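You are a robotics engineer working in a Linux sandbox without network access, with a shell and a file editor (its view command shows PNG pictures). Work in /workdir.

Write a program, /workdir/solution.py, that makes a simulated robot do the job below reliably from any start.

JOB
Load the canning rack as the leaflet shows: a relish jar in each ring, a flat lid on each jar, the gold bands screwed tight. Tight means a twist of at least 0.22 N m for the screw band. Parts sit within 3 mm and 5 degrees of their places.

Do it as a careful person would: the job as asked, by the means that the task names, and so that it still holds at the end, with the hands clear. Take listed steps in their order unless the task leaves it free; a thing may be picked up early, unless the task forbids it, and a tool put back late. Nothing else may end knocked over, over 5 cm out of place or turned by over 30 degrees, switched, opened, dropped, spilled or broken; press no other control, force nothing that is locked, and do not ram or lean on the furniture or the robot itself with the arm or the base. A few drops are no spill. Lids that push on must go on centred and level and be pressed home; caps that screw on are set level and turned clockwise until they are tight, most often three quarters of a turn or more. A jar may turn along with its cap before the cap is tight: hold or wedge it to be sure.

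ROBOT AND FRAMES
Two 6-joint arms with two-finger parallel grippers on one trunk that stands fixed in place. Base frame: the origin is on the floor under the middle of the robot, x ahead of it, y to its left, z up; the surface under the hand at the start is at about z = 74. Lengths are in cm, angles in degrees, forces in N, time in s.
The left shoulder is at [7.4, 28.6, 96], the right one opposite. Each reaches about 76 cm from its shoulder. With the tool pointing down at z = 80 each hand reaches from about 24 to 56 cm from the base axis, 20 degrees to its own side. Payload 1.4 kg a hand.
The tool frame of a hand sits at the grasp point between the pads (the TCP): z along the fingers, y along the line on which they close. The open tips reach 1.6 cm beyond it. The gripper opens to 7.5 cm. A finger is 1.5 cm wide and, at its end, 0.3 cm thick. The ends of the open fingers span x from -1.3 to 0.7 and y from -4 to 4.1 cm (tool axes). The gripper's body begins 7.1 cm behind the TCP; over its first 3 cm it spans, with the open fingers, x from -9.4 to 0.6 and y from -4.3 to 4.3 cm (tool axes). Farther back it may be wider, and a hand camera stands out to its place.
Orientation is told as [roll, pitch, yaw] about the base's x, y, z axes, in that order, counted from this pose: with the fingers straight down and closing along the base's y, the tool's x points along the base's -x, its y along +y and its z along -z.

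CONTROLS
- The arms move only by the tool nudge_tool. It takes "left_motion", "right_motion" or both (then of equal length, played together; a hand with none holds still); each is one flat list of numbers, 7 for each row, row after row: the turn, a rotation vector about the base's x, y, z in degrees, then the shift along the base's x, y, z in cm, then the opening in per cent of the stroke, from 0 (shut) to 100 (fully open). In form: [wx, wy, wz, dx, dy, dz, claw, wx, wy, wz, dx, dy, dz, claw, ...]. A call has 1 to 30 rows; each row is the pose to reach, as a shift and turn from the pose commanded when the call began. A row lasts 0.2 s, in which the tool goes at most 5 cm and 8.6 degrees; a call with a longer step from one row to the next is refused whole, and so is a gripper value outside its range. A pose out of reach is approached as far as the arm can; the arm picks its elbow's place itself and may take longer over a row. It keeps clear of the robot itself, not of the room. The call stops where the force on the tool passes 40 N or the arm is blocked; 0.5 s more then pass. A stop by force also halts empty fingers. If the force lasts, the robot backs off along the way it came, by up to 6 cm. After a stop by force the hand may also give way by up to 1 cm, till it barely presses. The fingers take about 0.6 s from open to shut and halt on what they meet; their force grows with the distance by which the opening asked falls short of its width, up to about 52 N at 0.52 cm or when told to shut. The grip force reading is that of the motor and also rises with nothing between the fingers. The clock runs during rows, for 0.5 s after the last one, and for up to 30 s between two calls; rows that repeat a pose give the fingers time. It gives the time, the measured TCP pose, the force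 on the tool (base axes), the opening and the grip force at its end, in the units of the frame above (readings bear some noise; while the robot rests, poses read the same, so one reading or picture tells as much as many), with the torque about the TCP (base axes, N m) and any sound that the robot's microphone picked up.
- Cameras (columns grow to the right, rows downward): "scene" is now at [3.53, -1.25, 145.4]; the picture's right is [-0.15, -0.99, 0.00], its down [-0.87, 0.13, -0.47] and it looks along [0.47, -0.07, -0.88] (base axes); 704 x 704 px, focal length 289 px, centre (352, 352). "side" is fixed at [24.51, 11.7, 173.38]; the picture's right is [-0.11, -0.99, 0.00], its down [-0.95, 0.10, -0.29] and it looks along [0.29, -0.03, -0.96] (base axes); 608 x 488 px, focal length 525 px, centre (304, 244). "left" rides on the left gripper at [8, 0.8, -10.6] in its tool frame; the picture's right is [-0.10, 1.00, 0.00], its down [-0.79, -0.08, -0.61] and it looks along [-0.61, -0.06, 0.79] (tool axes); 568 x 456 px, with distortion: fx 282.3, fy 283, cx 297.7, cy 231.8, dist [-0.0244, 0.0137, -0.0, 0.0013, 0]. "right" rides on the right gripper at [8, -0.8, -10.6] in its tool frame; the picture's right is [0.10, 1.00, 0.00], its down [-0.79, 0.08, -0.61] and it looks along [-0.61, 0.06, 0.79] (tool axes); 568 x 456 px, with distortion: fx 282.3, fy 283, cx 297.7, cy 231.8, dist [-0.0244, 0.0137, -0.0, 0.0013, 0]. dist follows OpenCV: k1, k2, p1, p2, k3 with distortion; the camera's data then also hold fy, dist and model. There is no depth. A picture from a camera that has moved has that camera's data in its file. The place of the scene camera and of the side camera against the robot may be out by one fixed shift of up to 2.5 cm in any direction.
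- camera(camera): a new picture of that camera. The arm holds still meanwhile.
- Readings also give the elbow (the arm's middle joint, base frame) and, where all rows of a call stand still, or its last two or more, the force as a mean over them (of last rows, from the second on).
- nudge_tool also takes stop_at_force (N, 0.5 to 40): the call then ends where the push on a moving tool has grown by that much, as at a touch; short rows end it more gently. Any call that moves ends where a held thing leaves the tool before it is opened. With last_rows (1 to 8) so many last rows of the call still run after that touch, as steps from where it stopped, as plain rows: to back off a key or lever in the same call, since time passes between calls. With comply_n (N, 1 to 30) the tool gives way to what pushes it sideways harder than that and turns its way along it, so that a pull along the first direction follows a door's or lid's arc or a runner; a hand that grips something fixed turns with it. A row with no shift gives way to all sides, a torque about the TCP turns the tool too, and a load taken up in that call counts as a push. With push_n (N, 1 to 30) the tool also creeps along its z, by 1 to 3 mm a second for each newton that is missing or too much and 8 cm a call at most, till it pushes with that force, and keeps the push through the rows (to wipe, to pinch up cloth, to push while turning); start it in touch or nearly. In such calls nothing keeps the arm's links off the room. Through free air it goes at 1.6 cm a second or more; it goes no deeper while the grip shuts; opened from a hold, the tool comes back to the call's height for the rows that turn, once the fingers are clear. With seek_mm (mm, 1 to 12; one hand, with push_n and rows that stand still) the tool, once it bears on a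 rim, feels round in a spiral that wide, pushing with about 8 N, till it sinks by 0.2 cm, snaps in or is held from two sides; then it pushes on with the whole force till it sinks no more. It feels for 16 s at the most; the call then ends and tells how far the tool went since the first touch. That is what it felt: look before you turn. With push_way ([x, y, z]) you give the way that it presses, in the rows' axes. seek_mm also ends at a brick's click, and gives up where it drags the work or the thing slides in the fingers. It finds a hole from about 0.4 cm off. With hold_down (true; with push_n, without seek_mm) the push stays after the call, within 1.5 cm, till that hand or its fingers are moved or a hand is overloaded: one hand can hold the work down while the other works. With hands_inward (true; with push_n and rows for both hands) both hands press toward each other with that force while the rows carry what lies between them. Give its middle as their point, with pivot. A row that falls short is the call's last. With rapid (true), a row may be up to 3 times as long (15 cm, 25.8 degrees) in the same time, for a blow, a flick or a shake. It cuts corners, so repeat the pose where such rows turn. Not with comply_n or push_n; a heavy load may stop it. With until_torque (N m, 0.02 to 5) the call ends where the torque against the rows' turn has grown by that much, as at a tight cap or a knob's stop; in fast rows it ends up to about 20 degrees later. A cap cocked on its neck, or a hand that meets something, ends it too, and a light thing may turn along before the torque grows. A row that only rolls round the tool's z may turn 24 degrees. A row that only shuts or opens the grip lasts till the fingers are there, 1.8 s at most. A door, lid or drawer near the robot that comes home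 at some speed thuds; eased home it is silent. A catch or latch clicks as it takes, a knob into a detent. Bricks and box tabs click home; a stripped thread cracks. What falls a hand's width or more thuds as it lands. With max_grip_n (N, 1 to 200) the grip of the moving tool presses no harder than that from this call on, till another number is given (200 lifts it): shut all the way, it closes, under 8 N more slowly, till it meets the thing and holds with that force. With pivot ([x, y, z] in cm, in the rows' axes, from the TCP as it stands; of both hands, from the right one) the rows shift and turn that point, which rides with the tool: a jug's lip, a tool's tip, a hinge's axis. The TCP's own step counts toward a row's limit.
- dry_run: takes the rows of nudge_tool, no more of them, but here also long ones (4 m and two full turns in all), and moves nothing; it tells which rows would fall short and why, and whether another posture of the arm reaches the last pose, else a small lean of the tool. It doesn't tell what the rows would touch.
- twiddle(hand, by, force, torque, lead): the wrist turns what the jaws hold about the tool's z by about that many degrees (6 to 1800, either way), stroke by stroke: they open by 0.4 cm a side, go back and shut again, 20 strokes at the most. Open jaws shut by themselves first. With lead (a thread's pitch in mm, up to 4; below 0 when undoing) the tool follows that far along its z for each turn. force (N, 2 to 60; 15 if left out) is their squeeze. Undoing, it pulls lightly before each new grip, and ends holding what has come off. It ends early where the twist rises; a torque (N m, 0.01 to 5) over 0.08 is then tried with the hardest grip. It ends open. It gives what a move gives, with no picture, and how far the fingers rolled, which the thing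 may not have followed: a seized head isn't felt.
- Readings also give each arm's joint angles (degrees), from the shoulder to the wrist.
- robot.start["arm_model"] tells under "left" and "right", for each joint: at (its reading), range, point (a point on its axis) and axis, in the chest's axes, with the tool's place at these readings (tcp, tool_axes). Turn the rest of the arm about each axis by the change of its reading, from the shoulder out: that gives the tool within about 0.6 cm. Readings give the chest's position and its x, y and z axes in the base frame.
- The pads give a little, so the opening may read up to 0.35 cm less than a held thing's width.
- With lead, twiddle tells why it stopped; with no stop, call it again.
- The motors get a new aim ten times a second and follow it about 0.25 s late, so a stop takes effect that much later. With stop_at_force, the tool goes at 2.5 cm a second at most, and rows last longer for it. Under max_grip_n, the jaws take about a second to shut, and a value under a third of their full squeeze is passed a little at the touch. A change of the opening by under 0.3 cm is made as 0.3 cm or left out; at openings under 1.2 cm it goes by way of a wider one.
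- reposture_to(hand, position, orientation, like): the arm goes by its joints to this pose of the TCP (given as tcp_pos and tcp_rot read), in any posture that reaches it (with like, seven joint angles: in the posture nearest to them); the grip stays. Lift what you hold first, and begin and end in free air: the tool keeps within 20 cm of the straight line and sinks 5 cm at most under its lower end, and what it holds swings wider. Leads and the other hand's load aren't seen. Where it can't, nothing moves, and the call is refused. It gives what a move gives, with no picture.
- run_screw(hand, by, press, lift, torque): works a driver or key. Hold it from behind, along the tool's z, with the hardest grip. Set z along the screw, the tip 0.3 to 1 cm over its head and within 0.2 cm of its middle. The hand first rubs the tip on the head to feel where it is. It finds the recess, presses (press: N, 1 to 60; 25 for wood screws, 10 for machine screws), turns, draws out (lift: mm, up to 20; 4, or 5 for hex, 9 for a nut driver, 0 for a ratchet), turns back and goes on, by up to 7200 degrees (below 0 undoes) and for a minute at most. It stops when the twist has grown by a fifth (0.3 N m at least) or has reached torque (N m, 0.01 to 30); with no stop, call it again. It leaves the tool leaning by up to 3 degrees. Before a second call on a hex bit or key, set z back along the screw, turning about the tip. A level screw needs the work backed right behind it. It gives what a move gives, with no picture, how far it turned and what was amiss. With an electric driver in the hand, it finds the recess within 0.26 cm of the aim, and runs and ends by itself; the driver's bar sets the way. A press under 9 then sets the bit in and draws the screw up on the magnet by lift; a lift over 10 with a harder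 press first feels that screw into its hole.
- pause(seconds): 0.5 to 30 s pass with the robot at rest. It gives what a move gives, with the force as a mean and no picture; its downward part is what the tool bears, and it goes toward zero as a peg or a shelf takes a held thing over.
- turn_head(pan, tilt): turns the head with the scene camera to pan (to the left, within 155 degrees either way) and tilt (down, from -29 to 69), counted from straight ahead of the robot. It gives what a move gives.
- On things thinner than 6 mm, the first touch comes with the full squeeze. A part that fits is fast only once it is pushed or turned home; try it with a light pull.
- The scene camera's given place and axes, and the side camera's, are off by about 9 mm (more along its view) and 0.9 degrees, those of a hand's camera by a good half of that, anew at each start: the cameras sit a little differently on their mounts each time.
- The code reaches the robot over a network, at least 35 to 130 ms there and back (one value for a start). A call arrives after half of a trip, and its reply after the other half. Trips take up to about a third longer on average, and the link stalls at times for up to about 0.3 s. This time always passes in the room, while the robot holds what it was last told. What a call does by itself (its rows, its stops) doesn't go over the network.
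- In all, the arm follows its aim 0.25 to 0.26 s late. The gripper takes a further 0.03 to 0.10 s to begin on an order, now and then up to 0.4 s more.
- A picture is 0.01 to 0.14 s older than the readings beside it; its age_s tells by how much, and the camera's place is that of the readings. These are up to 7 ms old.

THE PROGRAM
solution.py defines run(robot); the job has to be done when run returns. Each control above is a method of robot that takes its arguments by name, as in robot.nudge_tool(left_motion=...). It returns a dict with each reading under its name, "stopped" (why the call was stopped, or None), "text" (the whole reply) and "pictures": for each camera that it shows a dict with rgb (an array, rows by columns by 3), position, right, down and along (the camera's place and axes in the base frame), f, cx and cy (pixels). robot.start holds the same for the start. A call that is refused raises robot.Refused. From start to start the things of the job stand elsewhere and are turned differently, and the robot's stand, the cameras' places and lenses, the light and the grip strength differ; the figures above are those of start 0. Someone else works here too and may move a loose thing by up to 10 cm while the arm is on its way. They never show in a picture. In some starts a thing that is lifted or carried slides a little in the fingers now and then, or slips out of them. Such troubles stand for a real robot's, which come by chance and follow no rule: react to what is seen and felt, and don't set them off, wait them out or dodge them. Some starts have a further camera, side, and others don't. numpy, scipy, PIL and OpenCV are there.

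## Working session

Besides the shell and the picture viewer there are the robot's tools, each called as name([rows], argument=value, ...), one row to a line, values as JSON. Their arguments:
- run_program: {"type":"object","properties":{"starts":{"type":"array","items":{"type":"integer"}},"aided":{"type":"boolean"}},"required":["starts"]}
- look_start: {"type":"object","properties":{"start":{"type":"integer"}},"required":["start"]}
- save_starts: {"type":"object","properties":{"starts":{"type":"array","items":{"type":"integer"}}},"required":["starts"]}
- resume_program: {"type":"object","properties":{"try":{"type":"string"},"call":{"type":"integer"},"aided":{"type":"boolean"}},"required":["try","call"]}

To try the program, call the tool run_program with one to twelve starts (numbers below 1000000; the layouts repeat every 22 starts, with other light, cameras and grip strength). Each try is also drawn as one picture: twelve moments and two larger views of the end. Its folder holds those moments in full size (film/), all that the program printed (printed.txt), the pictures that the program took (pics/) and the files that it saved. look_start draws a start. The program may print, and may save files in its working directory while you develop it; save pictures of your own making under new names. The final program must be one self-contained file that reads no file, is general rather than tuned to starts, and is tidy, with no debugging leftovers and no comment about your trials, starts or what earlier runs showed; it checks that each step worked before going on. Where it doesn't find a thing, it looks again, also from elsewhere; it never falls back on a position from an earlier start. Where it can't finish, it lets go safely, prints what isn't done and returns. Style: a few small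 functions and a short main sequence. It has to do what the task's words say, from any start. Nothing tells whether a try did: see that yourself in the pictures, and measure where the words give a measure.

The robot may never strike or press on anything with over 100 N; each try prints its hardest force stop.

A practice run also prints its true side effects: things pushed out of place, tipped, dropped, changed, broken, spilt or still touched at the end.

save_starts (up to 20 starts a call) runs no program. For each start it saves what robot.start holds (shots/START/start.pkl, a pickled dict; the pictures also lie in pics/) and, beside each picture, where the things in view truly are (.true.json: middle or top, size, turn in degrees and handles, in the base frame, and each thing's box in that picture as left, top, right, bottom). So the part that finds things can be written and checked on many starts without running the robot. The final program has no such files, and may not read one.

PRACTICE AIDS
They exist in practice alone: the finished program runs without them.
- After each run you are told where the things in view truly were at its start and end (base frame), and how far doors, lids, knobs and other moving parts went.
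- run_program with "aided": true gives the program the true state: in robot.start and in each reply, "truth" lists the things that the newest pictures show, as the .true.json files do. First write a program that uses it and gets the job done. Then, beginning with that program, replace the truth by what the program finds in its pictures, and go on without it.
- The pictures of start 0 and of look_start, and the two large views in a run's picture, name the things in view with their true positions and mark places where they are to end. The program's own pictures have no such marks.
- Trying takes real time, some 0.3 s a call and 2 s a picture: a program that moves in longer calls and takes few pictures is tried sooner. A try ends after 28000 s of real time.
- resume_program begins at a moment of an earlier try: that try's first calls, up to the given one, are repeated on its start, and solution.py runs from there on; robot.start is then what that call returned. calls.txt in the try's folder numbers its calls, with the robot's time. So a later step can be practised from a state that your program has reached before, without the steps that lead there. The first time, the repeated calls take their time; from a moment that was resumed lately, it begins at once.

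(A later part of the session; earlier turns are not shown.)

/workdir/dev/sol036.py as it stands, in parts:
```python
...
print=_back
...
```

```bash
cd /workdir; for s in 44 48; do echo == $s; sed -n '/TIGHTEN/,$p' runs/036_start$s/out.txt | grep -av "sight#\|STEP\|rings\|END" | sed 's/ lid \[[^]]*\] y[-0-9]* t[0-9]*//; s/ rack.*//; s/  */ /g; s/band \[[^]]*\]/band/' | cut -c1-150 | head -75; done
```

```text
== 44
584 TIGHTEN 1 l p58 h-72 c7.5 r p55 h108 c0.0
587 fit#109 band moved [-0. 0.1 -0.02] s0.90 err [ 0.48 -0.43 -0.05] t0
591 fit#110 band moved [-0.18 -0.09 -0.05] s0.86 err [ 0.31 -0.62 -0.08] t0
596 shut w5.82 trim[ 0.12 -0.03 0.13]
596 hold tw-0.02 miss[ 0.04 -0.07 0.07] jar [-0.07 0.21 0. ] y38 t0 band y-142 t0
600 shut w5.64 trim[0. 0. 0.]
600 hold tw-0.01 miss[-0. -0.05 -0.01] jar [0.03 0.21 0. ] y39 t0 band y-142 t0
601 swing 12 miss [-0.25 -0.11 0.03] [-0.05 -0.23 1.23] tw0.44 jar [-0.17 0.21 0. ] y35 t1 band y-152 t1
604 TROUBLE the right hand has no proper hold (width 6.42 cm) @ ['work', 'tighten_next', 'tighten', 'shut']
614 RECOVERED [3, 3, 3, np.int64(3)]
614 TIGHTEN 1 l p58 h-72 c7.3 r p55 h108 c0.0
618 fit#112 band moved [-0.08 0.35 -0.04] s0.90 err [ 0.41 -0.23 -0.02] t0
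622 fit#113 band moved [-0.1 0.07 -0.05] s0.85 err [ 0.38 -0.51 -0.03] t0
628 shut w5.8 trim[ 0.03 -0.08 0.05]
628 hold tw0.0 miss[ 0.07 -0.04 0.03] jar [0.03 0.21 0. ] y36 t0 band y-152 t0
634 TROUBLE the right hand has no proper hold (width 6.37 cm) @ ['work', 'tighten_next', 'tighten', 'take_hold', 'grasp', 'shut']
644 RECOVERED [3, 3, 3, np.int64(3)]
644 TIGHTEN 1 l p58 h-72 c7.6 r p55 h108 c0.0
648 fit#115 band moved [-0.02 0.36 -0.03] s0.91 err [ 0.39 -0.2 -0.07] t0
652 fit#116 band moved [-0.03 -0. -0.05] s0.88 err [ 0.38 -0.56 -0.09] t0
658 shut w5.8 trim[-0.05 0.01 0.08]
658 hold tw-0.03 miss[ 0.01 -0.02 -0.02] jar [0.03 0.21 0. ] y36 t0 band y-152 t0
663 TROUBLE the right hand has no proper hold (width 6.4 cm) @ ['work', 'tighten_next', 'tighten', 'take_hold', 'grasp', 'shut']
673 RECOVERED [3, 3, 3, np.int64(3)]
673 TIGHTEN 1 l p58 h-72 c7.6 r p55 h108 c0.0
677 fit#118 band moved [ 0.04 0.39 -0.03] s0.91 err [ 0.44 -0.22 -0.07] t0
681 fit#119 band moved [ 0.01 0.05 -0.05] s0.88 err [ 0.4 -0.56 -0.09] t0
686 shut w5.8 trim[ 0.1 -0.07 0.13]
686 hold tw0.02 miss[ 0.01 -0.05 -0.06] jar [0.13 0.21 0. ] y35 t0 band y-153 t0
691 TROUBLE the right hand has no proper hold (width 6.45 cm) @ ['work', 'tighten_next', 'tighten', 'take_hold', 'grasp', 'shut']
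Traceback (most recent call last):
 File "solution.py", line 1443, in run
 return work(head, arms, bench)
 File "solution.py", line 1425, in work
 tighten_next(arms, bench)
 ~~~~~~~~~~~~^^^^^^^^^^^^^
 File "solution.py", line 1488, in g
 r=f(*a,**k)
 File "solution.py", line 1333, in tighten_next
 tighten(bench, ring, *ways[ring])
 ~~~~~~~^^^^^^^^^^^^^^^^^^^^^^^^^^
 File "solution.py", line 1488, in g
 r=f(*a,**k)
 File "solution.py", line 1273, in tighten
 take_hold(bench, turn._replace(heading=start), foot)
 ~~~~~~~~~^^^^^^^^^^^^^^^^^^^^^^^^^^^^^^^^^^^^^^^^^^^
 File "solution.py", line 1488, in g
 r=f(*a,**k)
 File "solution.py", line 1258, in take_hold
 grasp(plan, foot)
 ~~~~~^^^^^^^^^^^^
 File "solution.py", line 1025, in grasp
 shut(plan.arm, plan.grip)
 ~~~~^^^^^^^^^^^^^^^^^^^^^
 File "solution.py", line 1488, in g
 r=f(*a,**k)
 File "solution.py", line 1031, in shut
 raise Trouble(f"the {arm.name} hand has no proper hold (width {arm.width} cm)")
<run_path>.Trouble: the right hand has no proper hold (width 6.45 cm)

During handling of the above exception, another exception occurred:

Traceback (most recent call last):
 File "solution.py", line 1552, in run
 robot=Spy(robot);_run(robot)
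 ~~~~^^^^^^^
 File "solution.py", line 1445, in run
 print(trouble)
 ~~~~~^^^^^^^^^
 File "solution.py", line 1541, in _back
 if STATE['n']>MAX_TROUBLE: raise SystemError('too much trouble')
 ^^^^^^^^^^^^^^^^^^^^^^^^^^^^^^^^^^^^^
SystemError: too much trouble
692 real 1860
== 48
410 TIGHTEN 1 r p58 h108 c7.6 l p55 h288 c0.0
414 fit#78 band moved [ 0.26 -0.5 -0.03] s0.85 err [ 0.33 -0.19 -0.12] t0
418 fit#79 band moved [ 0.19 -0.13 -0.02] s0.95 err [ 0.26 0.17 -0.1 ] t0
422 shut w5.77 trim[0. 0. 0.]
422 hold tw-0.01 miss[-0.01 0.07 -0. ] jar [0.18 0.08 0. ] y27 t0 band y153 t0
427 shut w5.7 trim[ 0.11 -0.11 0.06]
427 hold tw-0.07 miss[ 0.06 0.01 -0.09] jar [0.18 0.08 0. ] y27 t0 band y153 t0
428 swing 12 miss [ 0.22 0.17 -0.05] [0.32 1.13 2.8 ] tw0.56 jar [0.28 0.08 0.1 ] y26 t1 band y144 t1
431 shut w5.7 trim[ 0.11 -0.11 0.06]
432 swing 12 miss [0.23 0.19 0.1 ] [-0.08 1.66 2.68] tw0.7 jar [0.28 0.08 0.1 ] y25 t2 band y141 t2
438 TIGHT jar [0.28 0.08 0. ] y26 t0 band y142 t0
438 TIGHTEN 2 r p58 h84 c7.8 l p55 h264 c0.0
441 fit#80 band moved [ 0.13 -0.23 -0.04] s0.85 err [ 0.36 -0.34 -0.13] t0
445 fit#81 band moved [ 0.05 0.09 -0.07] s0.92 err [ 0.28 -0.02 -0.15] t0
450 shut w5.77 trim[0.07 0.09 0.03]
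450 hold tw0.05 miss[-0.01 0.11 0.06] jar [0.02 0.28 0. ] y70 t0 band y64 t0
457 shut w5.7 trim[-0.08 -0.16 -0.02]
457 hold tw0.04 miss[-0.02 0.04 -0.1 ] jar [0.02 0.28 0. ] y70 t0 band y64 t0
458 swing 12 miss [ 0.15 0.02 -0.05] [0.31 0.98 1.67] tw0.57 jar [0.12 0.28 0.1 ] y68 t1 band y54 t1
461 shut w5.62 trim[-0.08 -0.16 -0.02]
462 swing 12 miss [0.24 0.25 0.2 ] [0.71 1.45 2.15] tw0.69 jar [0.12 0.18 0.1 ] y67 t1 band y52 t1
465 shut w5.66 trim[-0.08 -0.16 -0.02]
466 swing 12 miss [0.23 0.24 0.16] [0.51 1.3 1.98] tw0.62 jar [0.12 0.18 0. ] y67 t1 band y52 t1
469 shut w5.66 trim[-0.08 -0.16 -0.02]
470 swing 12 miss [0.21 0.29 0.08] [0.68 1.07 2.24] tw0.64 jar [0.12 0.18 0. ] y67 t1 band y52 t1
473 shut w5.66 trim[-0.08 -0.16 -0.02]
474 swing 12 miss [0.23 0.3 0.1 ] [0.41 1.19 2.04] tw0.65 jar [0.12 0.18 0. ] y67 t1 band y51 t1
477 shut w5.66 trim[-0.08 -0.16 -0.02]
478 swing 12 miss [0.21 0.31 0.1 ] [0.49 1.02 2.21] tw0.58 jar [0.22 0.18 0. ] y67 t1 band y51 t1
484 TIGHT jar [0.12 0.18 0. ] y68 t0 band y52 t0
484 TIGHTEN 3 l p58 h-84 c7.9 r p55 h96 c0.0
487 fit#82 band moved [ 0.29 0.1 -0.06] s0.88 err [ 0.43 0.05 -0.14] t0
491 fit#83 band moved [ 0.37 -0.27 -0.05] s0.85 err [ 0.51 -0.32 -0.13] t0
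496 shut w5.77 trim[-0.05 -0.11 -0.05]
496 hold tw0.01 miss[-0.06 0.06 -0.13] jar [0.22 0.22 0. ] y101 t0 band y-66 t0
500 shut w5.62 trim[0. 0. 0.]
500 hold tw0.01 miss[-0.07 -0.01 0.04] jar [0.12 0.22 0. ] y101 t0 band y-66 t0
501 swing 12 miss [-0.1 -0.17 0.07] [ 0.39 -0.99 2.01] tw0.56 jar [0.12 0.12 0. ] y99 t1 band y-76 t1
504 shut w5.7 trim[0. 0. 0.]
505 swing 12 miss [-0.11 -0.22 -0.03] [ 0.03 -0.42 1.32] tw0.41 jar [ 0.12 -0.18 0. ] y89 t0 band y-86 t0
508 shut w5.66 trim[0. 0. 0.]
509 swing 12 miss [-0.03 0.03 -0.08] [ 0.11 -0.42 0.62] tw0.19 jar [ 0.12 -0.18 0. ] y78 t0 band y-97 t0
512 shut w5.66 trim[0. 0. 0.]
513 !! stopped in row 5 (left hand): the held thing left the tool; the commanded pose is now the measured one stopped in row 5 (left hand): the held t
513 TROUBLE the right arm stopped: stopped in row 5 (left hand): the held thing left the tool; the commanded pose is now the measured one @ ['work', '
518 lag [-0.21 1.98 -0.82] None {}
521 lag [-0.2 1.84 -0.84] None {'speed': 18}
522 lag [-0.14 1.72 -0.76] None {'speed': 18, 'rest': 3}
523 RECOVERED [3, 4, 4, 3]
523 TIGHTEN 3 l p58 h-84 c7.6 r p55 h96 c0.0
524 lag [-0.38 1.75 -0.59] None {'speed': 18}
527 fit#85 band moved [ 0.13 -0.04 -0.07] s0.86 err [ 0.39 -0.06 -0.09] t0
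530 lag [-0.26 1.74 -0.58] None {'speed': 18, 'rest': 3}
531 fit#86 band moved [ 0.23 -0.25 -0.03] s0.88 err [ 0.48 -0.27 -0.05] t0
532 lag [-0.26 1.81 -0.45] None {'speed': 18}
533 lag [ 0.01 1.85 -0.4 ] None {'speed': 6, 'rest': 2}
541 shut w5.77 trim[ 0.14 -1.78 0.55]
541 hold tw0.0 miss[-0.07 0.06 -0.01] jar [ 0.26 -0.11 0. ] y63 t0 band y-112 t0
547 shut w5.62 trim[ 0.06 -0.03 0.06]
547 hold tw0.08 miss[ 0.05 -0.02 -0.13] jar [ 0.26 -0.11 0. ] y63 t0 band y-112 t0
548 swing 12 miss [-0.2 -0.09 -0.12] [ 0.47 -1.31 2.82] tw0.74 jar [ 0.06 -0.11 0. ] y58 t1 band y-118 t1
551 shut w5.66 trim[ 0.06 -0.03 0.06]
552 swing 12 miss [-0.19 -0.23 0.09] [ 0.69 -0.5 2.67] tw0.69 jar [-0.04 -0.01 0. ] y58 t1 band y-119 t1
558 lag [-0.05 1.85 -0.81] None {'speed': 18}
558 TIGHT jar [ 0.06 -0.01 0. ] y59 t0 band y-118 t0
558 TIGHTEN 0 l p61 h-78 c7.7 r p54 h102 c0.0
561 fit#87 band moved [-0.2 0.32 -0.06] s0.89 err [ 0.41 0.05 -0.08] t0
564 lag [-0.3 1.85 -0.69] None {'speed': 18, 'rest': 3}
565 fit#88 band moved [-0.17 0.08 -0.03] s0.87 err [ 0.43 -0.19 -0.04] t0
566 lag [-0.28 1.76 -0.62] None {'speed': 18}
567 lag [-0.07 1.92 -0.51] None {'speed': 6, 'rest': 2}
573 shut w5.77 trim[ 0.09 -1.82 0.58]
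573 hold tw-0.01 miss[-0.03 0. 0.04] jar [-0.09 0.26 0. ] y16 t0 band y115 t0
577 shut w5.62 trim[0. 0. 0.]
577 hold tw-0.01 miss[-0.04 0.09 0.03] jar [-0.09 0.26 0. ] y16 t0 band y115 t0
```

```bash
cd /workdir; cat > dev/ctx.sh <<'E'
# ctx.sh RUN_START PATTERN BEFORE AFTER [nth]
f=$(ls -d /workdir/runs/$1*)/out.txt; n=$(grep -an "$2" $f | sed -n "${5:-1}p" | cut -d: -f1); sed -n "$((n-$3>0?n-$3:1)),$((n+$4))p" $f | grep -av "STEP\|rings" | sed 's/ rack \[.*//; s/  */ /g; s/\[ /[/g; s/ \]/]/g' | cut -c1-${W:-150}
E
for s in 45 46 57; do echo == $s; sh dev/ctx.sh 036_start$s "lid does not lie" 24 8; done
```

```text
== 45
161 lined jar [-0.19 -0.06 0.] y74 t0 lid [0. 0.1 1.] y9 t0
166 fit#42 body moved [0.04 -0.07 -0.] s0.54 err [-0.22 -0.93 -0.] t0
166 relish 0.05
166 fit#42 lid moved [-0.08 0.06 -0.02] s0.74 err [-0.2 -0.87 -0.02] t0
166 SEATED jar [-0.09 -0.06 0.] y74 t0 lid [-0.1 0. -0.] y14 t0
166 NEXT lid [31.28 -20.75 76.2] l p25 h-64 c4.7 ring 0
169 note#43 l(31,-21)1.6 b(42,-10)1.6 b(45,-19)2.0 [0, 1, 4]
169 plan l p25 h-64 c4.6 -> l p25 h63 c4.1
172 fit#44 lid moved [0.1 0.14 0.1] s0.98 err [-1.12 -0.97 0.05] t0
177 shut w4.99 trim[0.25 -0.12 0.22]
180 sight#45 True err [0.13 -0.87 -0.05] -2.4
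180 fit#45 jar moved [0.04 -0.05 -0.01] s0.53 err [0.22 -0.71 -0.07] t0
180 over: held [0.23 0.05 1.36] target-ring [0.04 -0.05 7.65]
180 line_up lag0.05
182 fit#46 lid moved [0. -0. 0.] s0.74 err [0.14 -0.75 -0.11] t0
182 fit#46 body moved [-0.08 -0.1 0.] s0.50 err [0.15 -0.81 -0.05] t0
182 lined jar [0.14 -0.01 0.] y76 t0 lid [0.1 0.1 1.] y26 t0
187 fit#47 body moved [-0.32 0.1 -0.] s0.46 err [0.13 -0.81 -0.06] t0
187 relish 0.05
187 fit#47 lid moved [1.34 0.13 0.01] s0.55 err [0.46 -0.38 -0.25] t9
191 shut w5.08 trim[0.07 0.07 -0.07]
194 fit#48 body moved [0.01 -0.21 0.02] s0.51 err [0.14 -1.01 -0.04] t0
194 relish 0.26
194 TROUBLE the lid does not lie on its jar @ ['work', 'load_next', 'seat_lid', 'centre_lid']
201 sight#49 True err [-0.05 -1.22 -0.02] -2.6
203 relish 0.07
205 note#51 b(42,-10)1.5 b(54,-8)1.6 b(63,-16)1.7 b(46,-19)1.7 [0, 0, 4]
205 RECOVERED [np.int64(2), 2, 2, 2]
205 NEXT band [42.13 -10.24 74.01] l p20 h-18 c0.7 ring 2
208 note#52 b(46,-19)1.9 b(42,-10)1.5 b(54,-9)2.0 [0, 0, 4]
== 46
160 lined jar [-0.1 -0.16 0.] y-79 t0 lid [0. 0. 0.7] y-11 t0
165 fit#38 body moved [0.14 -0.1 0.02] s0.44 err [-0.21 -0.24 -0.25] t0
165 relish 0.04
165 fit#38 lid moved [0.03 -0.02 0.07] s0.68 err [-0.18 -0.26 -0.19] t0
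165 SEATED jar [0. -0.26 0.] y-79 t0 lid [0. 0. -0.] y-11 t0
165 NEXT lid [36.81 -24.26 76.2] r p20 h11 c4.1 ring 1
169 note#39 l(37,-24)1.0 b(47,-24)1.2 b(47,-14)1.2 [0, 2, 4]
169 plan r p20 h11 c4.1 -> r p20 h107 c3.9
171 fit#40 lid moved [0.01 -0.1 -0.07] s0.86 err [-1. -0.38 -0.13] t0
173 shut w4.96 trim[0. 0. 0.]
176 sight#41 True err [-0.67 -0.2 -0.06] -0.0
176 fit#41 jar moved [-0.08 -0. -0.01] s0.54 err [-0.65 -0.16 -0.07] t0
176 over: held [0.39 0.09 1.32] target-ring [-0.08 -0. 7.65]
176 line_up lag-0.05
179 fit#42 lid moved [0.02 -0.07 0.03] s0.69 err [-0.56 -0.29 -0.01] t0
179 fit#42 body moved [0.09 -0.18 0.02] s0.55 err [-0.56 -0.34 -0.04] t0
179 lined jar [-0.1 -0.04 0.] y-147 t0 lid [-0.1 0. 1.] y4 t0
184 fit#43 body moved [0.26 0.15 -0.01] s0.50 err [-0.6 -0.29 -0.07] t0
184 relish 0.07
184 fit#43 lid moved [-1.25 0.05 0.02] s0.49 err [-0.75 0.16 -0.25] t10
187 shut w5.0 trim[0. 0. 0.]
190 fit#44 body moved [0.06 -0.04 0.] s0.49 err [-0.54 -0.33 -0.06] t0
190 relish 0.84
190 TROUBLE the lid does not lie on its jar @ ['work', 'load_next', 'seat_lid', 'centre_lid']
197 sight#45 True err [-0.6 -0.39 -0.04] -0.3
199 relish 0.76
201 note#47 l(29,-24)0.1 l(42,-9)1.0 b(47,-14)1.2 b(61,-29)1.9 b(57,-17)1.6 b(47,-23)1.4 [0, 2, 4]
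201 RECOVERED [1, 1, 2, 2]
201 NEXT lid [29.39 -23.59 74.] r p14 h-35 c6.6 ring 1
204 note#48 l(28,-24)0.9 [0, 2, 4]
== 57
185 SEATED jar [-0.18 0.18 0.] y-57 t0 lid [0. 0.1 -0.] y15 t0
185 NEXT lid [44.6 -12.91 76.2] r p20 h24 c4.1 ring 2
188 note#53 b(46,-12)1.5 b(48,-23)1.6 b(57,-6)1.9 [0, 1, 4]
190 note#54 l(24,-21)1.3 b(47,-12)0.9 b(58,-5)1.0 b(64,-20)1.2 b(49,-22)1.0 [0, 1, 4]
190 NEXT lid [24.45 -20.89 76.2] r p20 h76 c4.8 ring 2
193 note#55 l(23,-20)0.8 [0, 1, 4]
193 plan r p20 h89 c5.0 -> r p20 h147 c3.8
195 fit#56 lid moved [-0.09 0.04 -0.05] s0.85 err [-0.6 -0.62 -0.11] t0
197 shut w4.97 trim[0. 0. 0.]
200 sight#57 True err [0.2 -0.85 -0.02] -2.1
200 fit#57 jar moved [-0.01 -0.29 0.01] s0.54 err [0.11 -0.68 -0.01] t0
200 over: held [0.22 0.01 1.18] target-ring [-0.01 -0.29 7.65]
200 line_up lag-0.17
202 fit#58 lid moved [0.01 -0.01 0.] s0.65 err [0.2 -0.79 0.04] t0
202 fit#58 body moved [0.05 0.01 0.02] s0.57 err [0.16 -0.67 0.] t0
202 lined jar [-0.08 -0.28 0.] y160 t0 lid [-0.2 0. 0.9] y-40 t0
207 fit#59 body moved [0.23 0.16 0.01] s0.59 err [0.29 -0.81 -0.01] t0
207 relish 0.14
207 fit#59 lid moved [-0.99 -0.85 0.08] s0.73 err [0.2 -0.76 -0.13] t0
210 shut w4.97 trim[0. 0. 0.]
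213 fit#60 body moved [0.01 -0. -0.01] s0.56 err [0.3 -0.81 -0.02] t0
213 relish 0.81
213 TROUBLE the lid does not lie on its jar @ ['work', 'load_next', 'seat_lid', 'centre_lid']
220 sight#61 True err [0.37 -0.92 -0.01] -2.2
222 relish 0.89
224 note#63 b(58,-5)1.0 b(47,-12)0.9 b(64,-20)1.2 b(49,-22)1.0 [0, 0, 4]
226 note#64 b(58,-5)1.0 b(64,-20)1.2 b(47,-11)0.9 b(49,-22)1.0 [0, 0, 4]
229 note#65 b(58,-5)1.0 b(47,-11)0.9 [0, 0, 4]
231 note#66 b(48,-23)1.7 b(46,-12)1.6 [0, 0, 4]
234 note#67 b(46,-12)1.4 [0, 0, 4]
```

```bash
cd /workdir; grep -ah "XL way" runs/03[2-5]_start*/out.txt | sed 's/  */ /g; s/\[ /[/g; s/ \]/]/g' | cut -d' ' -f3- | sort | cut -c1-170 | awk 'NR%2==0' | head -50
```

```text
way0 p20 lined [0.08 -0.05 1.4]t1 low [0.05 0.08 1.]t1 lag0.17 open [0.05 0.08 -0.]t0 away [0.05 0.08 -0.]t0
way0 p20 lined [0.2 0.03 1.5]t2 low [0.2 0.03 0.9]t2 lag-0.12 open [0. 0. -0.]t0 away [0. 0. -0.]t0
way0 p20 lined [0.22 0.04 1.2]t1 low [0.12 0.07 1.]t1 lag0.34 open [0. 0. -0.]t0 away [0. 0. -0.]t0
way0 p20 lined [0.44 -0.07 0.9]t7 low [0.66 -0.11 0.4]t11 lag0.27 open [0. 0. -0.]t0 away [0. 0. -0.]t0
way1 p20 lined [-0.02 0.14 1.2]t0 low [0.04 -0.28 1.]t1 lag0.81 ajar [-0.02 -0.36 0.1]t3 open [-0.03 -0.72 0.1]t7 away [-0.03 -0.72 0.1]t7
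way1 p20 lined [-0.1 0.03 1.2]t0 low [-0.03 -0.1 0.6]t1 lag0.36 ajar [-0.03 -0.1 -0.]t0 open [-0.03 -0.1 -0.]t0 away [-0.03 -0.1 -0.]t0
way1 p20 lined [-0.11 0.08 1.4]t1 low [0. 0. 0.8]t1 lag0.58 ajar [0. 0. -0.]t0 open [0. 0. -0.]t0 away [0. 0. -0.]t0
way1 p20 lined [0. 0. -0.]t0 low [0.25 -0.13 0.6]t1 lag0.47 ajar [0.25 -0.13 0.3]t0 open [0.25 -0.13 0.3]t0 away [0.25 -0.13 0.3]t0
way1 p20 lined [0. 0. 1.2]t0 low [0.21 -0.07 0.6]t1 lag0.59 ajar [-0.1 -0.02 -0.]t0 open [-0.1 -0.02 -0.]t0 away [-0.1 -0.02 -0.]t0
way1 p20 lined [0.1 0.03 1.4]t0 low [0.13 -0.07 0.4]t0 lag0.28 ajar [0. 0. -0.]t0 open [0. 0. -0.]t0 away [0. 0. -0.]t0
way1 p20 lined [0.16 0.15 0.8]t4 low [0.29 0.09 0.4]t4 lag0.64 ajar [0. 0. -0.]t0 open [0. 0. -0.]t0 away [0. 0. -0.]t0
way1 p20 lined [0.2 0.03 1.5]t1 low [0.23 -0.17 1.]t1 lag0.88 ajar [0.23 -0.17 0.1]t3 open [0.23 -0.17 0.1]t3 away [0.23 -0.17 0.1]t3
way1 p20 lined [0.56 0.08 1.4]t9 low [0.64 0.02 0.9]t10 lag0.01 ajar [0.56 0.08 0.1]t5 open [0.56 0.08 0.1]t5 away [0.56 0.08 0.1]t5
way2 p20 lined [-0.03 -0.1 1.4]t0 low [0.04 -0.22 0.6]t1 lag0.39 open [0. 0. -0.]t0 away [0. 0. -0.]t0
way2 p20 lined [-0.13 0.07 1.3]t2 low [0.07 0.13 0.9]t2 lag0.73 open [0.1 0.03 -0.]t0 away [0.1 0.03 -0.]t0
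way2 p20 lined [0. 0. 1.2]t0 low [0.07 -0.12 0.5]t1 lag0.38 open [0.17 -0.15 0.1]t3 away [0.17 -0.15 0.1]t3
way2 p20 lined [0. 0. 1.4]t0 low [0. 0. 0.2]t0 lag-0.09 open [0.1 0.02 -0.]t0 away [0.1 0.02 -0.]t0
way2 p20 lined [0.07 0.21 0.9]t1 low [0.1 0.02 0.7]t1 lag0.54 open [-0.1 -0.02 -0.]t0 away [-0.1 -0.02 -0.]t0
way2 p20 lined [0.22 -0.04 1.]t5 low [0.32 -0.01 0.2]t6 lag0.41 open [-0.1 -0.03 -0.]t0 away [-0.1 -0.03 -0.]t0
way2 p35 lined [-0.12 -0.07 1.4]t1 low [-0.1 0.02 0.8]t1 lag0.12 open [0.1 -0.02 -0.]t0 away [0.1 -0.02 -0.]t0
```

```bash
cd /workdir; cat > dev/t52.py <<'E'
import re,glob,numpy as np,sys
np.set_printoptions(precision=2,suppress=True,sign=' ',floatmode='fixed')
V=lambda s:np.array(s.split(),float)
for f in sorted(glob.glob(f'/workdir/runs/{sys.argv[1]}_start*/out.txt')):
    T=open(f,errors='ignore').read()
    for b in T.split('NEXT ')[1:]:
        if not b.startswith('lid') or 'lined' not in b: continue
        m=re.search(r'-> (\w) p(\d+) h(-?\d+)',b);h=np.radians(int(m[3]));R=np.array([[np.cos(h),np.sin(h),0],[-np.sin(h),np.cos(h),0],[0,0,1]])
        l=re.search(r'lined jar \[(.*?)\].*?lid \[(.*?)\] y\S+ t(\d+)',b);r=b[l.end():]
        held=V(re.search(r'held \[(.*?)\]',b)[1])
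        jb=re.search(r'body moved \[(.*?)\]',r);ld=re.search(r'lid moved \[(.*?)\].* t(\d+)',r)
        if ld: print(f[-12:-8],m[1],m[2].rjust(2),'held',held,'lined',R@V(l[2]),'jar',(R@V(jb[1]))[:2],'lid',(R@V(ld[1]))[:2],'t'+ld[2],'nudges',len(re.findall('shut',r.split('SEATED')[0].split('TROUBLE')[0])))
E
python3 dev/t52.py 036
```

```text
Traceback (most recent call last):
  File "/workdir/dev/t52.py", line 9, in <module>
    l=re.search(r'lined jar \[(.*?)\].*?lid \[(.*?)\] y\S+ t(\d+)',b);r=b[l.end():]
                                                                          ^^^^^
AttributeError: 'NoneType' object has no attribute 'end'
```

```bash
cd /workdir; sed -i "s/;r=b\[l.end():\]/\n        if not l: continue\n        r=b[l.end():]/" dev/t52.py; python3 dev/t52.py 036 | sed 's/  */ /g'
```

```text
(no output)
```

```bash
cd /workdir; sed -i "s/r'lined jar /r'lined +jar /" dev/t52.py; python3 dev/t52.py 036 | sed 's/  */ /g'
```

```text
rt44 r 35 held [ 0.52 -0.02 1.12] lined [ 0.32 0.01 0.60] jar [ 0.13 -0.37] lid [ 1.48 0.33] t5 nudges 2
rt44 l 25 held [ 0.54 0.02 1.34] lined [ 0.22 -0.23 1.00] jar [-0.12 -0.13] lid [-0.14 -0.06] t0 nudges 0
rt44 l 20 held [ 0.40 0.02 1.36] lined [-0.04 -0.09 1.00] jar [-0.16 0.23] lid [ 0.13 -0.37] t3 nudges 2
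rt44 r 20 held [ 0.35 -0.01 1.27] lined [ 0.19 -0.12 1.10] jar [ 0.05 0.27] lid [ 0.36 -0.86] t7 nudges 2
rt45 l 20 held [ 0.20 0.07 1.27] lined [ 0.08 -0.05 1.10] jar [-0.19 -0.01] lid [ 0.39 0.87] t7 nudges 3
rt45 l 20 held [ 0.37 0.07 1.31] lined [ 0.16 0.12 1.20] jar [ 0.04 -0.08] lid [-0.12 0.03] t0 nudges 0
rt45 l 20 held [ 0.31 0.06 1.55] lined [ 0.07 0.07 1.00] jar [-0.02 -0.08] lid [-0.01 0.10] t0 nudges 0
rt45 l 25 held [ 0.23 0.05 1.36] lined [ 0.13 -0.04 1.00] jar [-0.06 0.33] lid [ 0.72 -1.13] t9 nudges 1
rt46 r 30 held [ 0.41 0.11 1.39] lined [ 0.03 -0.09 0.80] jar [ 0.05 0.40] lid [ 0.89 -0.70] t6 nudges 2
rt46 l 25 held [ 0.36 -0.03 1.37] lined [ 0.00 0.00 0.70] jar [ 0.10 -0.14] lid [ 0.02 -0.03] t0 nudges 0
rt46 r 20 held [ 0.39 0.09 1.32] lined [ 0.03 0.10 1.00] jar [ 0.07 -0.29] lid [ 0.41 1.18] t10 nudges 1
rt46 r 20 held [ 0.22 0.10 1.33] lined [ 0.10 -0.03 1.00] jar [-0.15 0.47] lid [ 0.20 -0.28] t3 nudges 2
rt48 l 20 held [ 0.27 0.03 1.36] lined [ 0.12 0.16 1.00] jar [ 0.02 0.38] lid [ 0.28 -0.44] t4 nudges 2
rt48 l 20 held [ 0.33 0.03 1.34] lined [ 0.22 0.02 0.90] jar [ 0.09 -0.07] lid [ 0.64 0.62] t6 nudges 1
rt48 l 20 held [ 0.19 0.02 1.26] lined [ 0.04 0.14 0.90] jar [ 0.17 0.11] lid [ 0.35 0.56] t5 nudges 2
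rt48 l 20 held [ 0.18 0.04 1.40] lined [ 0.09 0.21 1.00] jar [ 0.25 -0.03] lid [ 0.03 -0.04] t0 nudges 0
rt49 r 40 held [ 0.54 0.08 1.15] lined [ 0.03 -0.09 0.90] jar [ 0.04 0.18] lid [ 0.85 -0.40] t4 nudges 2
rt49 r 20 held [ 0.49 0.08 1.36] lined [ 0.13 -0.05 1.10] jar [ 0.13 0.12] lid [ 0.14 -0.27] t3 nudges 1
rt49 r 30 held [-0.00 0.09 1.28] lined [ 0.10 -0.10 1.20] jar [ 0.09 -0.12] lid [-0.11 -0.05] t0 nudges 0
rt49 r 8 held [ 0.33 0.10 1.39] lined [ 0.02 -0.20 1.00] jar [ 0.07 0.34] lid [ 0.49 -0.51] t6 nudges 1
rt50 l 35 held [ 0.42 0.02 1.29] lined [ 0.08 -0.11 1.20] jar [-0.10 0.04] lid [ 0.48 -0.40] t4 nudges 1
rt50 r 20 held [ 0.49 -0.00 1.42] lined [ 0.15 0.17 1.00] jar [-0.00 -0.08] lid [ 0.40 0.04] t3 nudges 1
rt50 r 20 held [ 0.51 0.02 1.36] lined [ 0.12 0.07 1.10] jar [-0.02 0.12] lid [-0.09 -0.05] t0 nudges 0
rt51 l 20 held [ 0.47 -0.00 1.33] lined [-0.07 -0.12 1.00] jar [-0.06 0.19] lid [-0.46 -0.75] t7 nudges 2
rt51 l 20 held [ 0.59 0.02 1.32] lined [ 0.30 0.01 1.00] jar [-0.09 -0.01] lid [ 0.26 -0.02] t3 nudges 1
rt51 l 20 held [ 1.01 0.05 0.99] lined [ 1.07 0.09 0.30] jar [-0.11 0.03] lid [ 1.34 0.01] t9 nudges 1
rt51 l 20 held [ 0.37 0.00 1.36] lined [ 0.00 0.00 1.00] jar [-0.15 0.42] lid [-0.00 -0.35] t3 nudges 1
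rt52 l 35 held [ 0.52 -0.04 1.28] lined [ 0.02 0.10 0.90] jar [ 0.03 -0.14] lid [-0.09 0.01] t0 nudges 0
rt52 r 30 held [ 0.25 0.01 1.28] lined [-0.09 -0.20 1.10] jar [-0.06 0.16] lid [ 0.10 -0.49] t4 nudges 1
rt52 l 20 held [ 0.42 -0.01 1.29] lined [ 0.12 0.16 0.70] jar [-0.04 0.18] lid [-0.08 -0.05] t0 nudges 0
rt52 l 35 held [ 0.26 -0.04 1.37] lined [ 0.00 0.14 1.20] jar [-0.03 -0.01] lid [-0.09 -0.07] t0 nudges 0
rt53 r 20 held [ 0.26 -0.06 1.46] lined [-0.02 0.10 1.30] jar [-0.00 -0.18] lid [-0.10 -0.03] t0 nudges 0
rt53 l 20 held [ 0.03 -0.03 1.16] lined [ 0.14 -0.00 1.10] jar [-0.18 -0.06] lid [ 0.11 0.32] t3 nudges 1
rt53 r 20 held [ 0.38 -0.04 1.41] lined [ 0.08 -0.06 1.10] jar [-0.17 0.09] lid [-0.09 0.03] t0 nudges 0
rt53 r 20 held [ 0.17 -0.04 1.36] lined [ 0.07 0.19 1.00] jar [ 0.18 -0.08] lid [-0.14 0.83] t10 nudges 1
rt54 r 40 held [ 0.35 -0.02 1.20] lined [ 0.10 0.03 0.70] jar [ 0.23 0.24] lid [ 1.25 -0.34] t4 nudges 2
rt54 l 35 held [ 0.34 -0.00 1.25] lined [ 0.29 0.22 0.90] jar [ 0.22 -0.10] lid [ 1.36 0.02] t6 nudges 1
rt54 r 20 held [-0.13 0.00 1.33] lined [-0.10 -0.01 0.90] jar [ 0.03 0.06] lid [-0.09 -0.47] t4 nudges 1
rt54 l 20 held [ 0.31 0.00 1.44] lined [ 0.10 0.17 1.20] jar [-0.41 -0.18] lid [ 0.51 0.29] t4 nudges 1
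rt55 r 20 held [ 0.33 -0.02 1.45] lined [-0.09 -0.05 1.10] jar [ 0.15 0.49] lid [ 0.30 -0.42] t4 nudges 1
rt55 l 20 held [ 0.36 -0.02 1.42] lined [ 0.00 0.00 1.30] jar [-0.20 0.04] lid [-0.07 -0.03] t0 nudges 0
rt55 l 45 held [ 0.28 -0.01 1.22] lined [ 0.09 -0.05 0.90] jar [ 0.15 -0.06] lid [ 0.02 0.07] t0 nudges 0
rt57 l 20 held [ 0.18 -0.46 1.39] lined [ 0.15 0.13 1.20] jar [-0.14 -0.22] lid [-0.03 0.04] t0 nudges 0
rt57 l 20 held [ 0.20 -0.43 1.41] lined [ 0.22 -0.01 1.00] jar [ 0.10 -0.17] lid [ 0.25 0.33] t3 nudges 1
rt57 r 20 held [ 0.44 0.01 1.23] lined [ 0.20 0.10 0.80] jar [ 0.61 -0.15] lid [-0.43 -0.08] t3 nudges 1
rt57 r 20 held [ 0.22 0.01 1.18] lined [ 0.17 0.11 0.90] jar [-0.11 -0.26] lid [ 0.37 1.25] t0 nudges 1
```

```bash
cd /workdir; cat > dev/t53.py <<'E'
import re,glob,numpy as np,sys
np.set_printoptions(precision=2,suppress=True,floatmode='fixed')
V=lambda s:np.array(s.split(),float)
F=lambda v:','.join(f'{x:.1f}' for x in v).replace('-0.0','0').replace('0.0','0').replace('0.','.')
for f in sorted(glob.glob(f'/workdir/runs/{sys.argv[1]}_start*/out.txt')):
    T=open(f,errors='ignore').read()
    for b in T.split('NEXT ')[1:]:
        if not b.startswith('band') or 'lined' not in b: continue
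        m=re.search(r'-> (\w) p(\d+) h(-?\d+)',b);h=np.radians(int(m[3]));R=np.array([[np.cos(h),np.sin(h),0],[-np.sin(h),np.cos(h),0],[0,0,1]])
        o=''
        for w,lag,lid,band,t in re.findall(r' (lined|feel|felt|started)(?: lag(\S+))? +jar .*?lid \[(.*?)\].*?band \[(.*?)\] y\S+ t(\d+)',b):
            o+={'lined':f' | L({F((R@V(lid))[:2])}) ','feel':' ','felt':' ','started':f' ={lag} '}[w]+(f'[{F(R@V(band))}]' if w!='started' else f'z{V(band)[2]}')+(f't{t}' if int(t)>3 else '')
        print(f[-10:-8],m[1],m[2],o[:330])
E
python3 dev/t53.py 036
```

```text
44 r 35  | L(0,0) [.5,.1,1.4] [.6,0,1.2] [.9,0,1.3] | L(0,-.1) [.5,0,1.2] [.8,-.2,1.2] [.9,-.4,1.3] | L(0,0) [.6,-.2,1.2] [.8,-.4,1.2] [.9,-.5,1.3] | L(.1,.1) [.5,0,1.3] [.8,-.1,1.2] [1.2,-.2,1.2] | L(0,0) [.7,-.1,1.2] [.8,-.1,1.3] [.9,-.3,1.3] | L(.1,0) [.5,0,1.2] [.7,-.1,1.2] [1.0,-.3,1.2] | L(0,.1) [.5,0,1.2] [.7,-.2,1.2] [.9,-.1,1.2
44 r 40  | L(0,0) [-.1,-.1,1.6] [.1,-.3,1.3] [.1,-.5,1.3] | L(-.1,.1) [-.3,-.2,1.8] [.1,-.4,1.3] [.2,-.3,1.3] | L(.1,.1) [-.1,0,1.6] [0,0,.5] [.1,0,.6] =0.35 z0.5
44 r 40  | L(-.1,0) [-.1,0,1.7] [-.1,0,.5] [0,0,.5] =0.39 z0.5
44 r 20  | L(.1,0) [.3,-.1,1.6] [.1,0,.9] [0,0,.6] =0.50 z0.6
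44 r 20  | L(-.2,-.1) [.4,0,1.6] [.5,-.1,1.4] [.6,-.2,1.4] | L(0,0) [0,-.1,1.6] [.1,-.3,1.3] [.2,-.3,1.3] | L(.1,.1) [0,-.1,1.8] [.1,-.2,1.3] [.2,-.3,1.3] | L(.1,0) [.1,0,1.8] [0,0,.5] [.1,0,.5] =0.45 z0.5
45 l 20  | L(0,0) [0,.1,1.7] [0,0,.7] [0,0,.5] =0.37 z0.5
45 l 40  | L(0,.1) [0,0,1.6] [-.1,-.1,1.3] [.1,-.2,1.3] | L(0,0) [-.3,.1,1.5] [-.2,-.4,1.3] [.2,-.3,1.3] | L(.1,.1) [-.1,0,1.7] [0,-.2,1.3] [.1,-.2,1.3] | L(0,.1) [-.1,.1,1.5] [.1,.1,.5] [.1,-.1,.5] =0.46 z0.5
45 r 20  | L(.1,.1) [.1,-.1,1.8] [-.1,.1,.6] [0,0,.5] =0.43 z0.5
45 r 30  | L(0,0) [0,-.1,1.9] [0,0,.7] [0,0,.5] =0.35 z0.5
48 l 20  | L(.1,-.1) [.1,-.1,1.6] [0,0,.7] [.1,-.1,.5] =0.30 z0.5
48 l 30  | L(0,0) [.2,0,1.7] [.1,0,1.1] [.1,0,.6] =0.44 z0.5
48 l 35  | L(.1,.1) [.2,-.1,1.4] [.3,-.1,1.1] [.3,-.1,1.1] | L(.3,0) [.4,0,1.3] [.4,-.2,1.1] [.6,-.1,1.1] | L(.4,-.2) [.3,-.1,1.4] [.2,-.1,1.0] [.2,-.1,1.1] | L(0,-.3) [0,-.1,1.4] [.1,-.1,.6] [.1,0,.6] =0.68 z0.5
48 r 30  | L(0,0) [.1,.1,1.7] [0,0,.5] [.1,.1,.5] =0.48 z0.5
49 r 40  | L(.1,0) [-.1,0,1.7] [.2,-.2,1.3] [.3,-.2,1.3] | L(.1,0) [-.1,0,1.7] [.1,-.3,1.3] [.2,-.3,1.2] | L(.2,-.2) [-.1,0,1.7] [.1,-.4,1.4] [-.1,-.4,1.4] | L(-.1,-.3) [-.1,-.1,1.7] [.1,-.1,1.1] [0,0,.5] =0.33 z0.5
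49 r 20  | L(-.1,0) [.2,-.1,1.9] [.3,-.1,1.3] [.4,-.1,1.3] | L(0,-.1) [.1,-.2,1.8] [.3,-.3,1.2] [.2,-.4,1.3] | L(-.1,0) [0,-.1,1.6] [.1,0,1.2] [.2,-.2,1.1] | L(0,-.1) [.1,-.2,1.7] [0,-.1,.5] [0,-.1,.5] =0.34 z0.5
49 l 20  | L(.1,-.1) [0,-.2,1.9] [0,0,.6] [0,0,.5] =0.37 z0.5
49 r 30  | L(0,0) [-.1,-.2,1.8] [-.1,-.3,1.3] [.1,-.4,1.3] | L(0,.1) [-.1,-.1,1.8] [-.1,-.2,1.3] [0,-.3,1.3] | L(0,0) [-.1,-.2,1.7] [0,0,.5] [0,0,.5] =0.31 z0.5
51 l 20  | L(0,0) [0,0,1.7] [.1,-.1,1.1] [0,0,.5] =0.37 z0.5
51 l 20  | L(0,0) [.2,0,1.6] [0,-.1,1.1] [0,0,.5] =0.36 z0.5
51 l 40  | L(0,0) [-.2,0,1.8] [-.2,0,1.2] [-.1,-.1,1.2]
51 l 20  | L(-.1,0) [.1,0,1.6] [.2,-.4,1.2] [.2,-.5,1.2] | L(0,0) [.2,-.1,1.5] [.2,-.4,1.2] [.3,-.5,1.3] | L(.1,0) [.1,-.1,1.7] [0,0,.7] [0,0,.5] =0.47 z0.5
51 l 40  | L(0,0) [-.1,-.1,1.6] [0,0,.5] [0,0,.5] =0.54 z0.5
52 l 40  | L(0,0) [-.1,.1,1.7] [0,0,.7] [0,0,.5] =0.38 z0.5
52 r 25  | L(-.1,0) [0,-.2,1.8] [-.1,0,.7] [0,0,.5] =0.36 z0.5
52 r 45  | L(0,0) [-.2,-.1,1.8] [.1,-.3,1.2] [0,0,.5] =0.36 z0.5
52 r 25  | L(-.1,-.1) [-.1,-.2,1.5] [.1,-.4,1.3] [.4,-.4,1.3] | L(0,.1) [.1,-.1,1.7] [.3,-.3,1.3] [.4,-.4,1.3] | L(0,.1) [.1,-.1,1.6] [.1,-.3,1.3] [.1,-.4,1.3] | L(0,-.1) [-.1,-.1,1.8] [.1,-.1,.7] [0,0,.6] =0.42 z0.5
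53 r 20  | L(0,0) [.1,.1,1.9] [0,0,.8] [.1,0,.5] =0.22 z0.5
53 r 35  | L(0,-.1) [-.2,0,1.9] [-.1,-.1,1.2] [-.2,-.1,1.1] =0.56 z0.8
53 r 30  | L(0,0) [-.1,.1,1.6] [-.1,.1,.7] [.1,-.1,.5] =0.38 z0.5
53 l 45  | L(0,-.1) [-.4,0,1.8] [-.3,-.1,1.3] [0,0,.5] =0.34 z0.5
54 r 40  | L(.1,-.1) [.1,0,1.3] [0,0,.5] [0,0,.5] =0.58 z0.5
54 l 35  | L(.1,0) [.4,.1,1.5] [.5,-.1,1.3] [.6,-.3,1.3] | L(0,0) [.2,-.1,1.3] [.4,-.1,1.3] [.6,-.3,1.3] | L(.2,-.2) [.3,.1,1.6] [.8,-.5,1.4] [.9,-.7,1.4] | L(.2,-.3) [.2,-.1,1.6] [.7,-.5,1.4] [.8,-.3,1.4] | L(0,0) [.3,.1,1.5] [.3,-.1,1.2] [.2,-.2,1.2] | L(0,-.1) [0,-.2,1.5] [.4,-.5,1.2] [.8,-.4,1.2] | L(0,0) [.2,-.1,1.4] [.5,-.2,1.3] [
54 l 35  | L(.1,0) [0,-.1,1.7] [.1,0,.8] [0,0,.5] =0.34 z0.5
54 r 20  | L(0,0) [.1,-.1,1.8] [.1,-.1,1.3] [.3,-.2,1.3] | L(.1,0) [.1,.1,1.8] [.1,-.1,1.2] [0,-.1,.5] =0.39 z0.5
54 l 20  | L(0,0) [.1,0,1.8] [.2,-.1,1.1] [.3,-.2,1.1] | L(0,0) [.1,0,1.7] [.2,-.2,1.3] [.3,-.3,1.3] | L(0,0) [.1,0,1.8] [.2,-.2,1.3] [.3,-.3,1.2] | L(0,0) [.1,0,1.6] [.3,-.1,1.3] [.5,-.2,1.3] | L(0,0) [.1,0,1.8] [.1,-.2,1.3] [.2,-.3,1.3] | L(0,0) [0,-.1,1.7] [.2,-.1,1.0] [0,.1,.5] =0.33 z0.5
55 l 40  | L(.2,.3) [-.1,-.1,1.6] [.3,-.5,1.5] [.4,-.6,1.4] | L(.2,.2) [0,-.2,1.6] [.4,-.5,1.5] [.6,-.3,1.5] | L(.5,.3) [0,0,1.6] [.4,-.4,1.5] [.6,-.4,1.4] | L(.3,.2) [0,.1,1.4] [.3,-.2,1.4] [.6,-.2,1.4] | L(.5,.3) [0,-.1,1.5] [.3,-.4,1.5] [.4,-.6,1.5] | L(.2,.3) [-.1,-.1,1.5] [.4,-.4,1.5] [.7,-.4,1.5] | L(.4,.4) [0,0,1.8] [.3,-.4,1.5] 
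55 l 40  | L(.6,-.1) [.7,-.3,1.7] [.6,-.5,1.5] [.4,-.5,1.2] | L(0,-.2) [-.2,-.1,1.7] [-.1,-.2,1.3] [.2,-.3,1.3] | L(-.1,.1) [-.1,.1,1.6] [.1,-.2,1.2] [.1,-.4,1.3] | L(-.1,0) [-.2,0,1.6] [.1,-.2,1.3] [.3,-.2,1.3] | L(0,.1) [.1,0,1.7] [.3,-.1,1.2] [.3,-.3,1.1] | L(.3,-.2) [.1,-.1,1.7] [0,0,.5] [0,0,.5] =0.41 z0.5
55 r 20  | L(0,0) [.1,-.1,1.8] [.2,-.1,1.3] [.4,-.2,1.3] | L(0,0) [.1,-.1,1.7] [.1,-.1,1.2] [0,0,.5] =0.32 z0.5
55 r 30  | L(0,0) [.1,-.2,1.9] [.2,-.4,1.3] [.5,-.4,1.3] | L(.1,0) [.1,-.2,1.7] [.3,-.4,1.3] [.3,-.5,1.3] | L(-.1,.1) [0,-.2,1.8] [.2,-.5,1.3] [.2,-.6,1.3] | L(0,0) [0,-.1,1.6] [.2,-.4,1.3] [.5,-.4,1.3] | L(0,0) [0,-.2,1.7] [.2,-.4,1.3] [.1,-.5,1.3] | L(0,0) [-.1,-.1,1.5] [.1,-.3,1.3] [.3,-.4,1.3] | L(0,0) [0,-.2,1.8] [.4,-.4,1.3] [.6,-
55 l 20  | L(0,.1) [.1,0,1.5] [.3,-.1,1.3] [.3,-.2,1.3] | L(0,.1) [.1,0,1.5] [.2,0,1.1] [.2,0,1.1] | L(.1,0) [0,.1,1.4] [0,-.1,1.1] [.1,0,.6] =0.59 z0.6
55 r 20  | L(.1,.1) [.1,-.1,1.9] [0,-.1,1.3] [0,-.3,1.1] | L(0,0) [0,-.2,1.9] [0,-.2,1.3] [.2,-.4,1.3] | L(-.1,0) [-.1,-.1,1.8] [-.1,-.2,1.3] [-.2,-.3,1.3] | L(-.1,0) [-.2,0,1.7] [0,-.2,1.1] [.1,-.2,1.1] | L(0,.1) [.1,0,1.9] [0,.1,.7] [0,.1,.5] =0.34 z0.5
```

```bash
cd /workdir; grep -aH "XB way[12]" runs/03[2-5]_start*/out.txt | sed 's/runs.0//; s/_start/ /; s/.out.txt:[0-9]* XB//; s/  */ /g; s/\[ /[/g; s/ \]/]/g; s/0\./\./g; s/ miss.*//' | cut -c1-200 | head -40
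```

```text
32 48 way1 p20 lid [.48 .14 .1]t4 lined [. . 1.9]t1 in [.12 .66 1.9]t16 hook [.32 .26 1.6]t15 end [.38 -.16 1.6]t2 lag1.31 jar t 0
32 48 way2 p20 lid [.44 -.08 .1]t4 lined [. . 2.2]t1 in [-.3 .6 2.]t16 hook [-.22 .04 1.9]t16 end [-.14 -.52 1.8]t3 lag1.34 jar t 0
32 48 way1 p20 lid [.4 -.3 .1]t4 lined [. . 2.1]t1 in [.14 .52 2.1]t16 hook [.28 .04 1.9]t15 end [.4 -.3 1.7]t2 lag1.28 jar t 0
32 48 way2 p20 lid [. . -.]t0 lined [-.12 -.16 2.3]t1 in [.42 .56 2.2]t16 hook [.56 .08 1.9]t16 end [.46 -.22 1.6]t2 lag1.06 jar t 0
32 48 way1 p20 lid [-.08 .06 -.]t0 lined [.08 -.06 2.2]t1 in [-.08 .56 2.2]t16 hook [.22 -.04 1.9]t16 end [.18 -.26 1.5]t2 lag1.00 jar t 0
32 48 way2 p20 lid [. . -.]t0 lined [.06 .08 2.1]t1 in [.28 .54 2.]t15 hook [.34 .12 1.8]t16 end [.38 -.16 1.5]t2 lag1.05 jar t 0
32 48 way1 p20 lid [. . -.]t0 lined [-.12 -.16 2.2]t1 in [.04 .72 2.1]t16 hook [.2 .1 1.9]t16 end [.18 -.26 1.6]t2 lag1.04 jar t 0
32 52 way1 p40 lid [.77 -.23 .1]t7 lined [-.09 .04 2.2]t0 in [-.11 .49 2.3]t16 hook [.22 .01 2.]t16 end [.28 -.35 1.5]t2 lag1.11 jar t 0
32 52 way2 p40 lid [.68 -.19 .1]t7 lined [. . 2.2]t0 in [.01 .76 2.2]t16 hook [.35 .28 2.1]t16 end [.41 -.07 1.4]t2 lag.97 jar t 0
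32 52 way1 p40 lid [.45 .02 .1]t4 lined [-.18 .08 2.2]t0 in [.15 .59 2.4]t16 hook [.44 .24 2.2]t16 end [.36 .06 1.2]t2 lag.87 jar t 0
32 52 way2 p40 lid [.36 .06 .1]t3 lined [-.26 -.1 1.9]t0 in [-.08 .8 2.3]t16 hook [.29 .42 2.2]t16 end [.48 .33 1.2]t1 lag.80 jar t 0
32 52 way1 p40 lid [.44 .24 .1]t4 lined [-.22 -.01 1.9]t0 in [-.07 .58 2.5]t15 hook [.13 .05 2.2]t15 end [.27 -.12 1.5]t1 lag1.02 jar t 0
32 52 way2 p40 lid [.4 .15 .1]t4 lined [-.09 .04 1.9]t0 in [-.1 .26 2.5]t16 hook [.14 -.17 2.3]t16 end [.19 -.3 1.5]t2 lag1.14 jar t 0
32 52 way1 p40 lid [.36 .06 .1]t3 lined [-.22 -.01 2.3]t0 in [.02 .54 2.1]t15 hook [.26 .1 2.1]t15 end [.18 -.08 1.2]t1 lag.85 jar t 0
```

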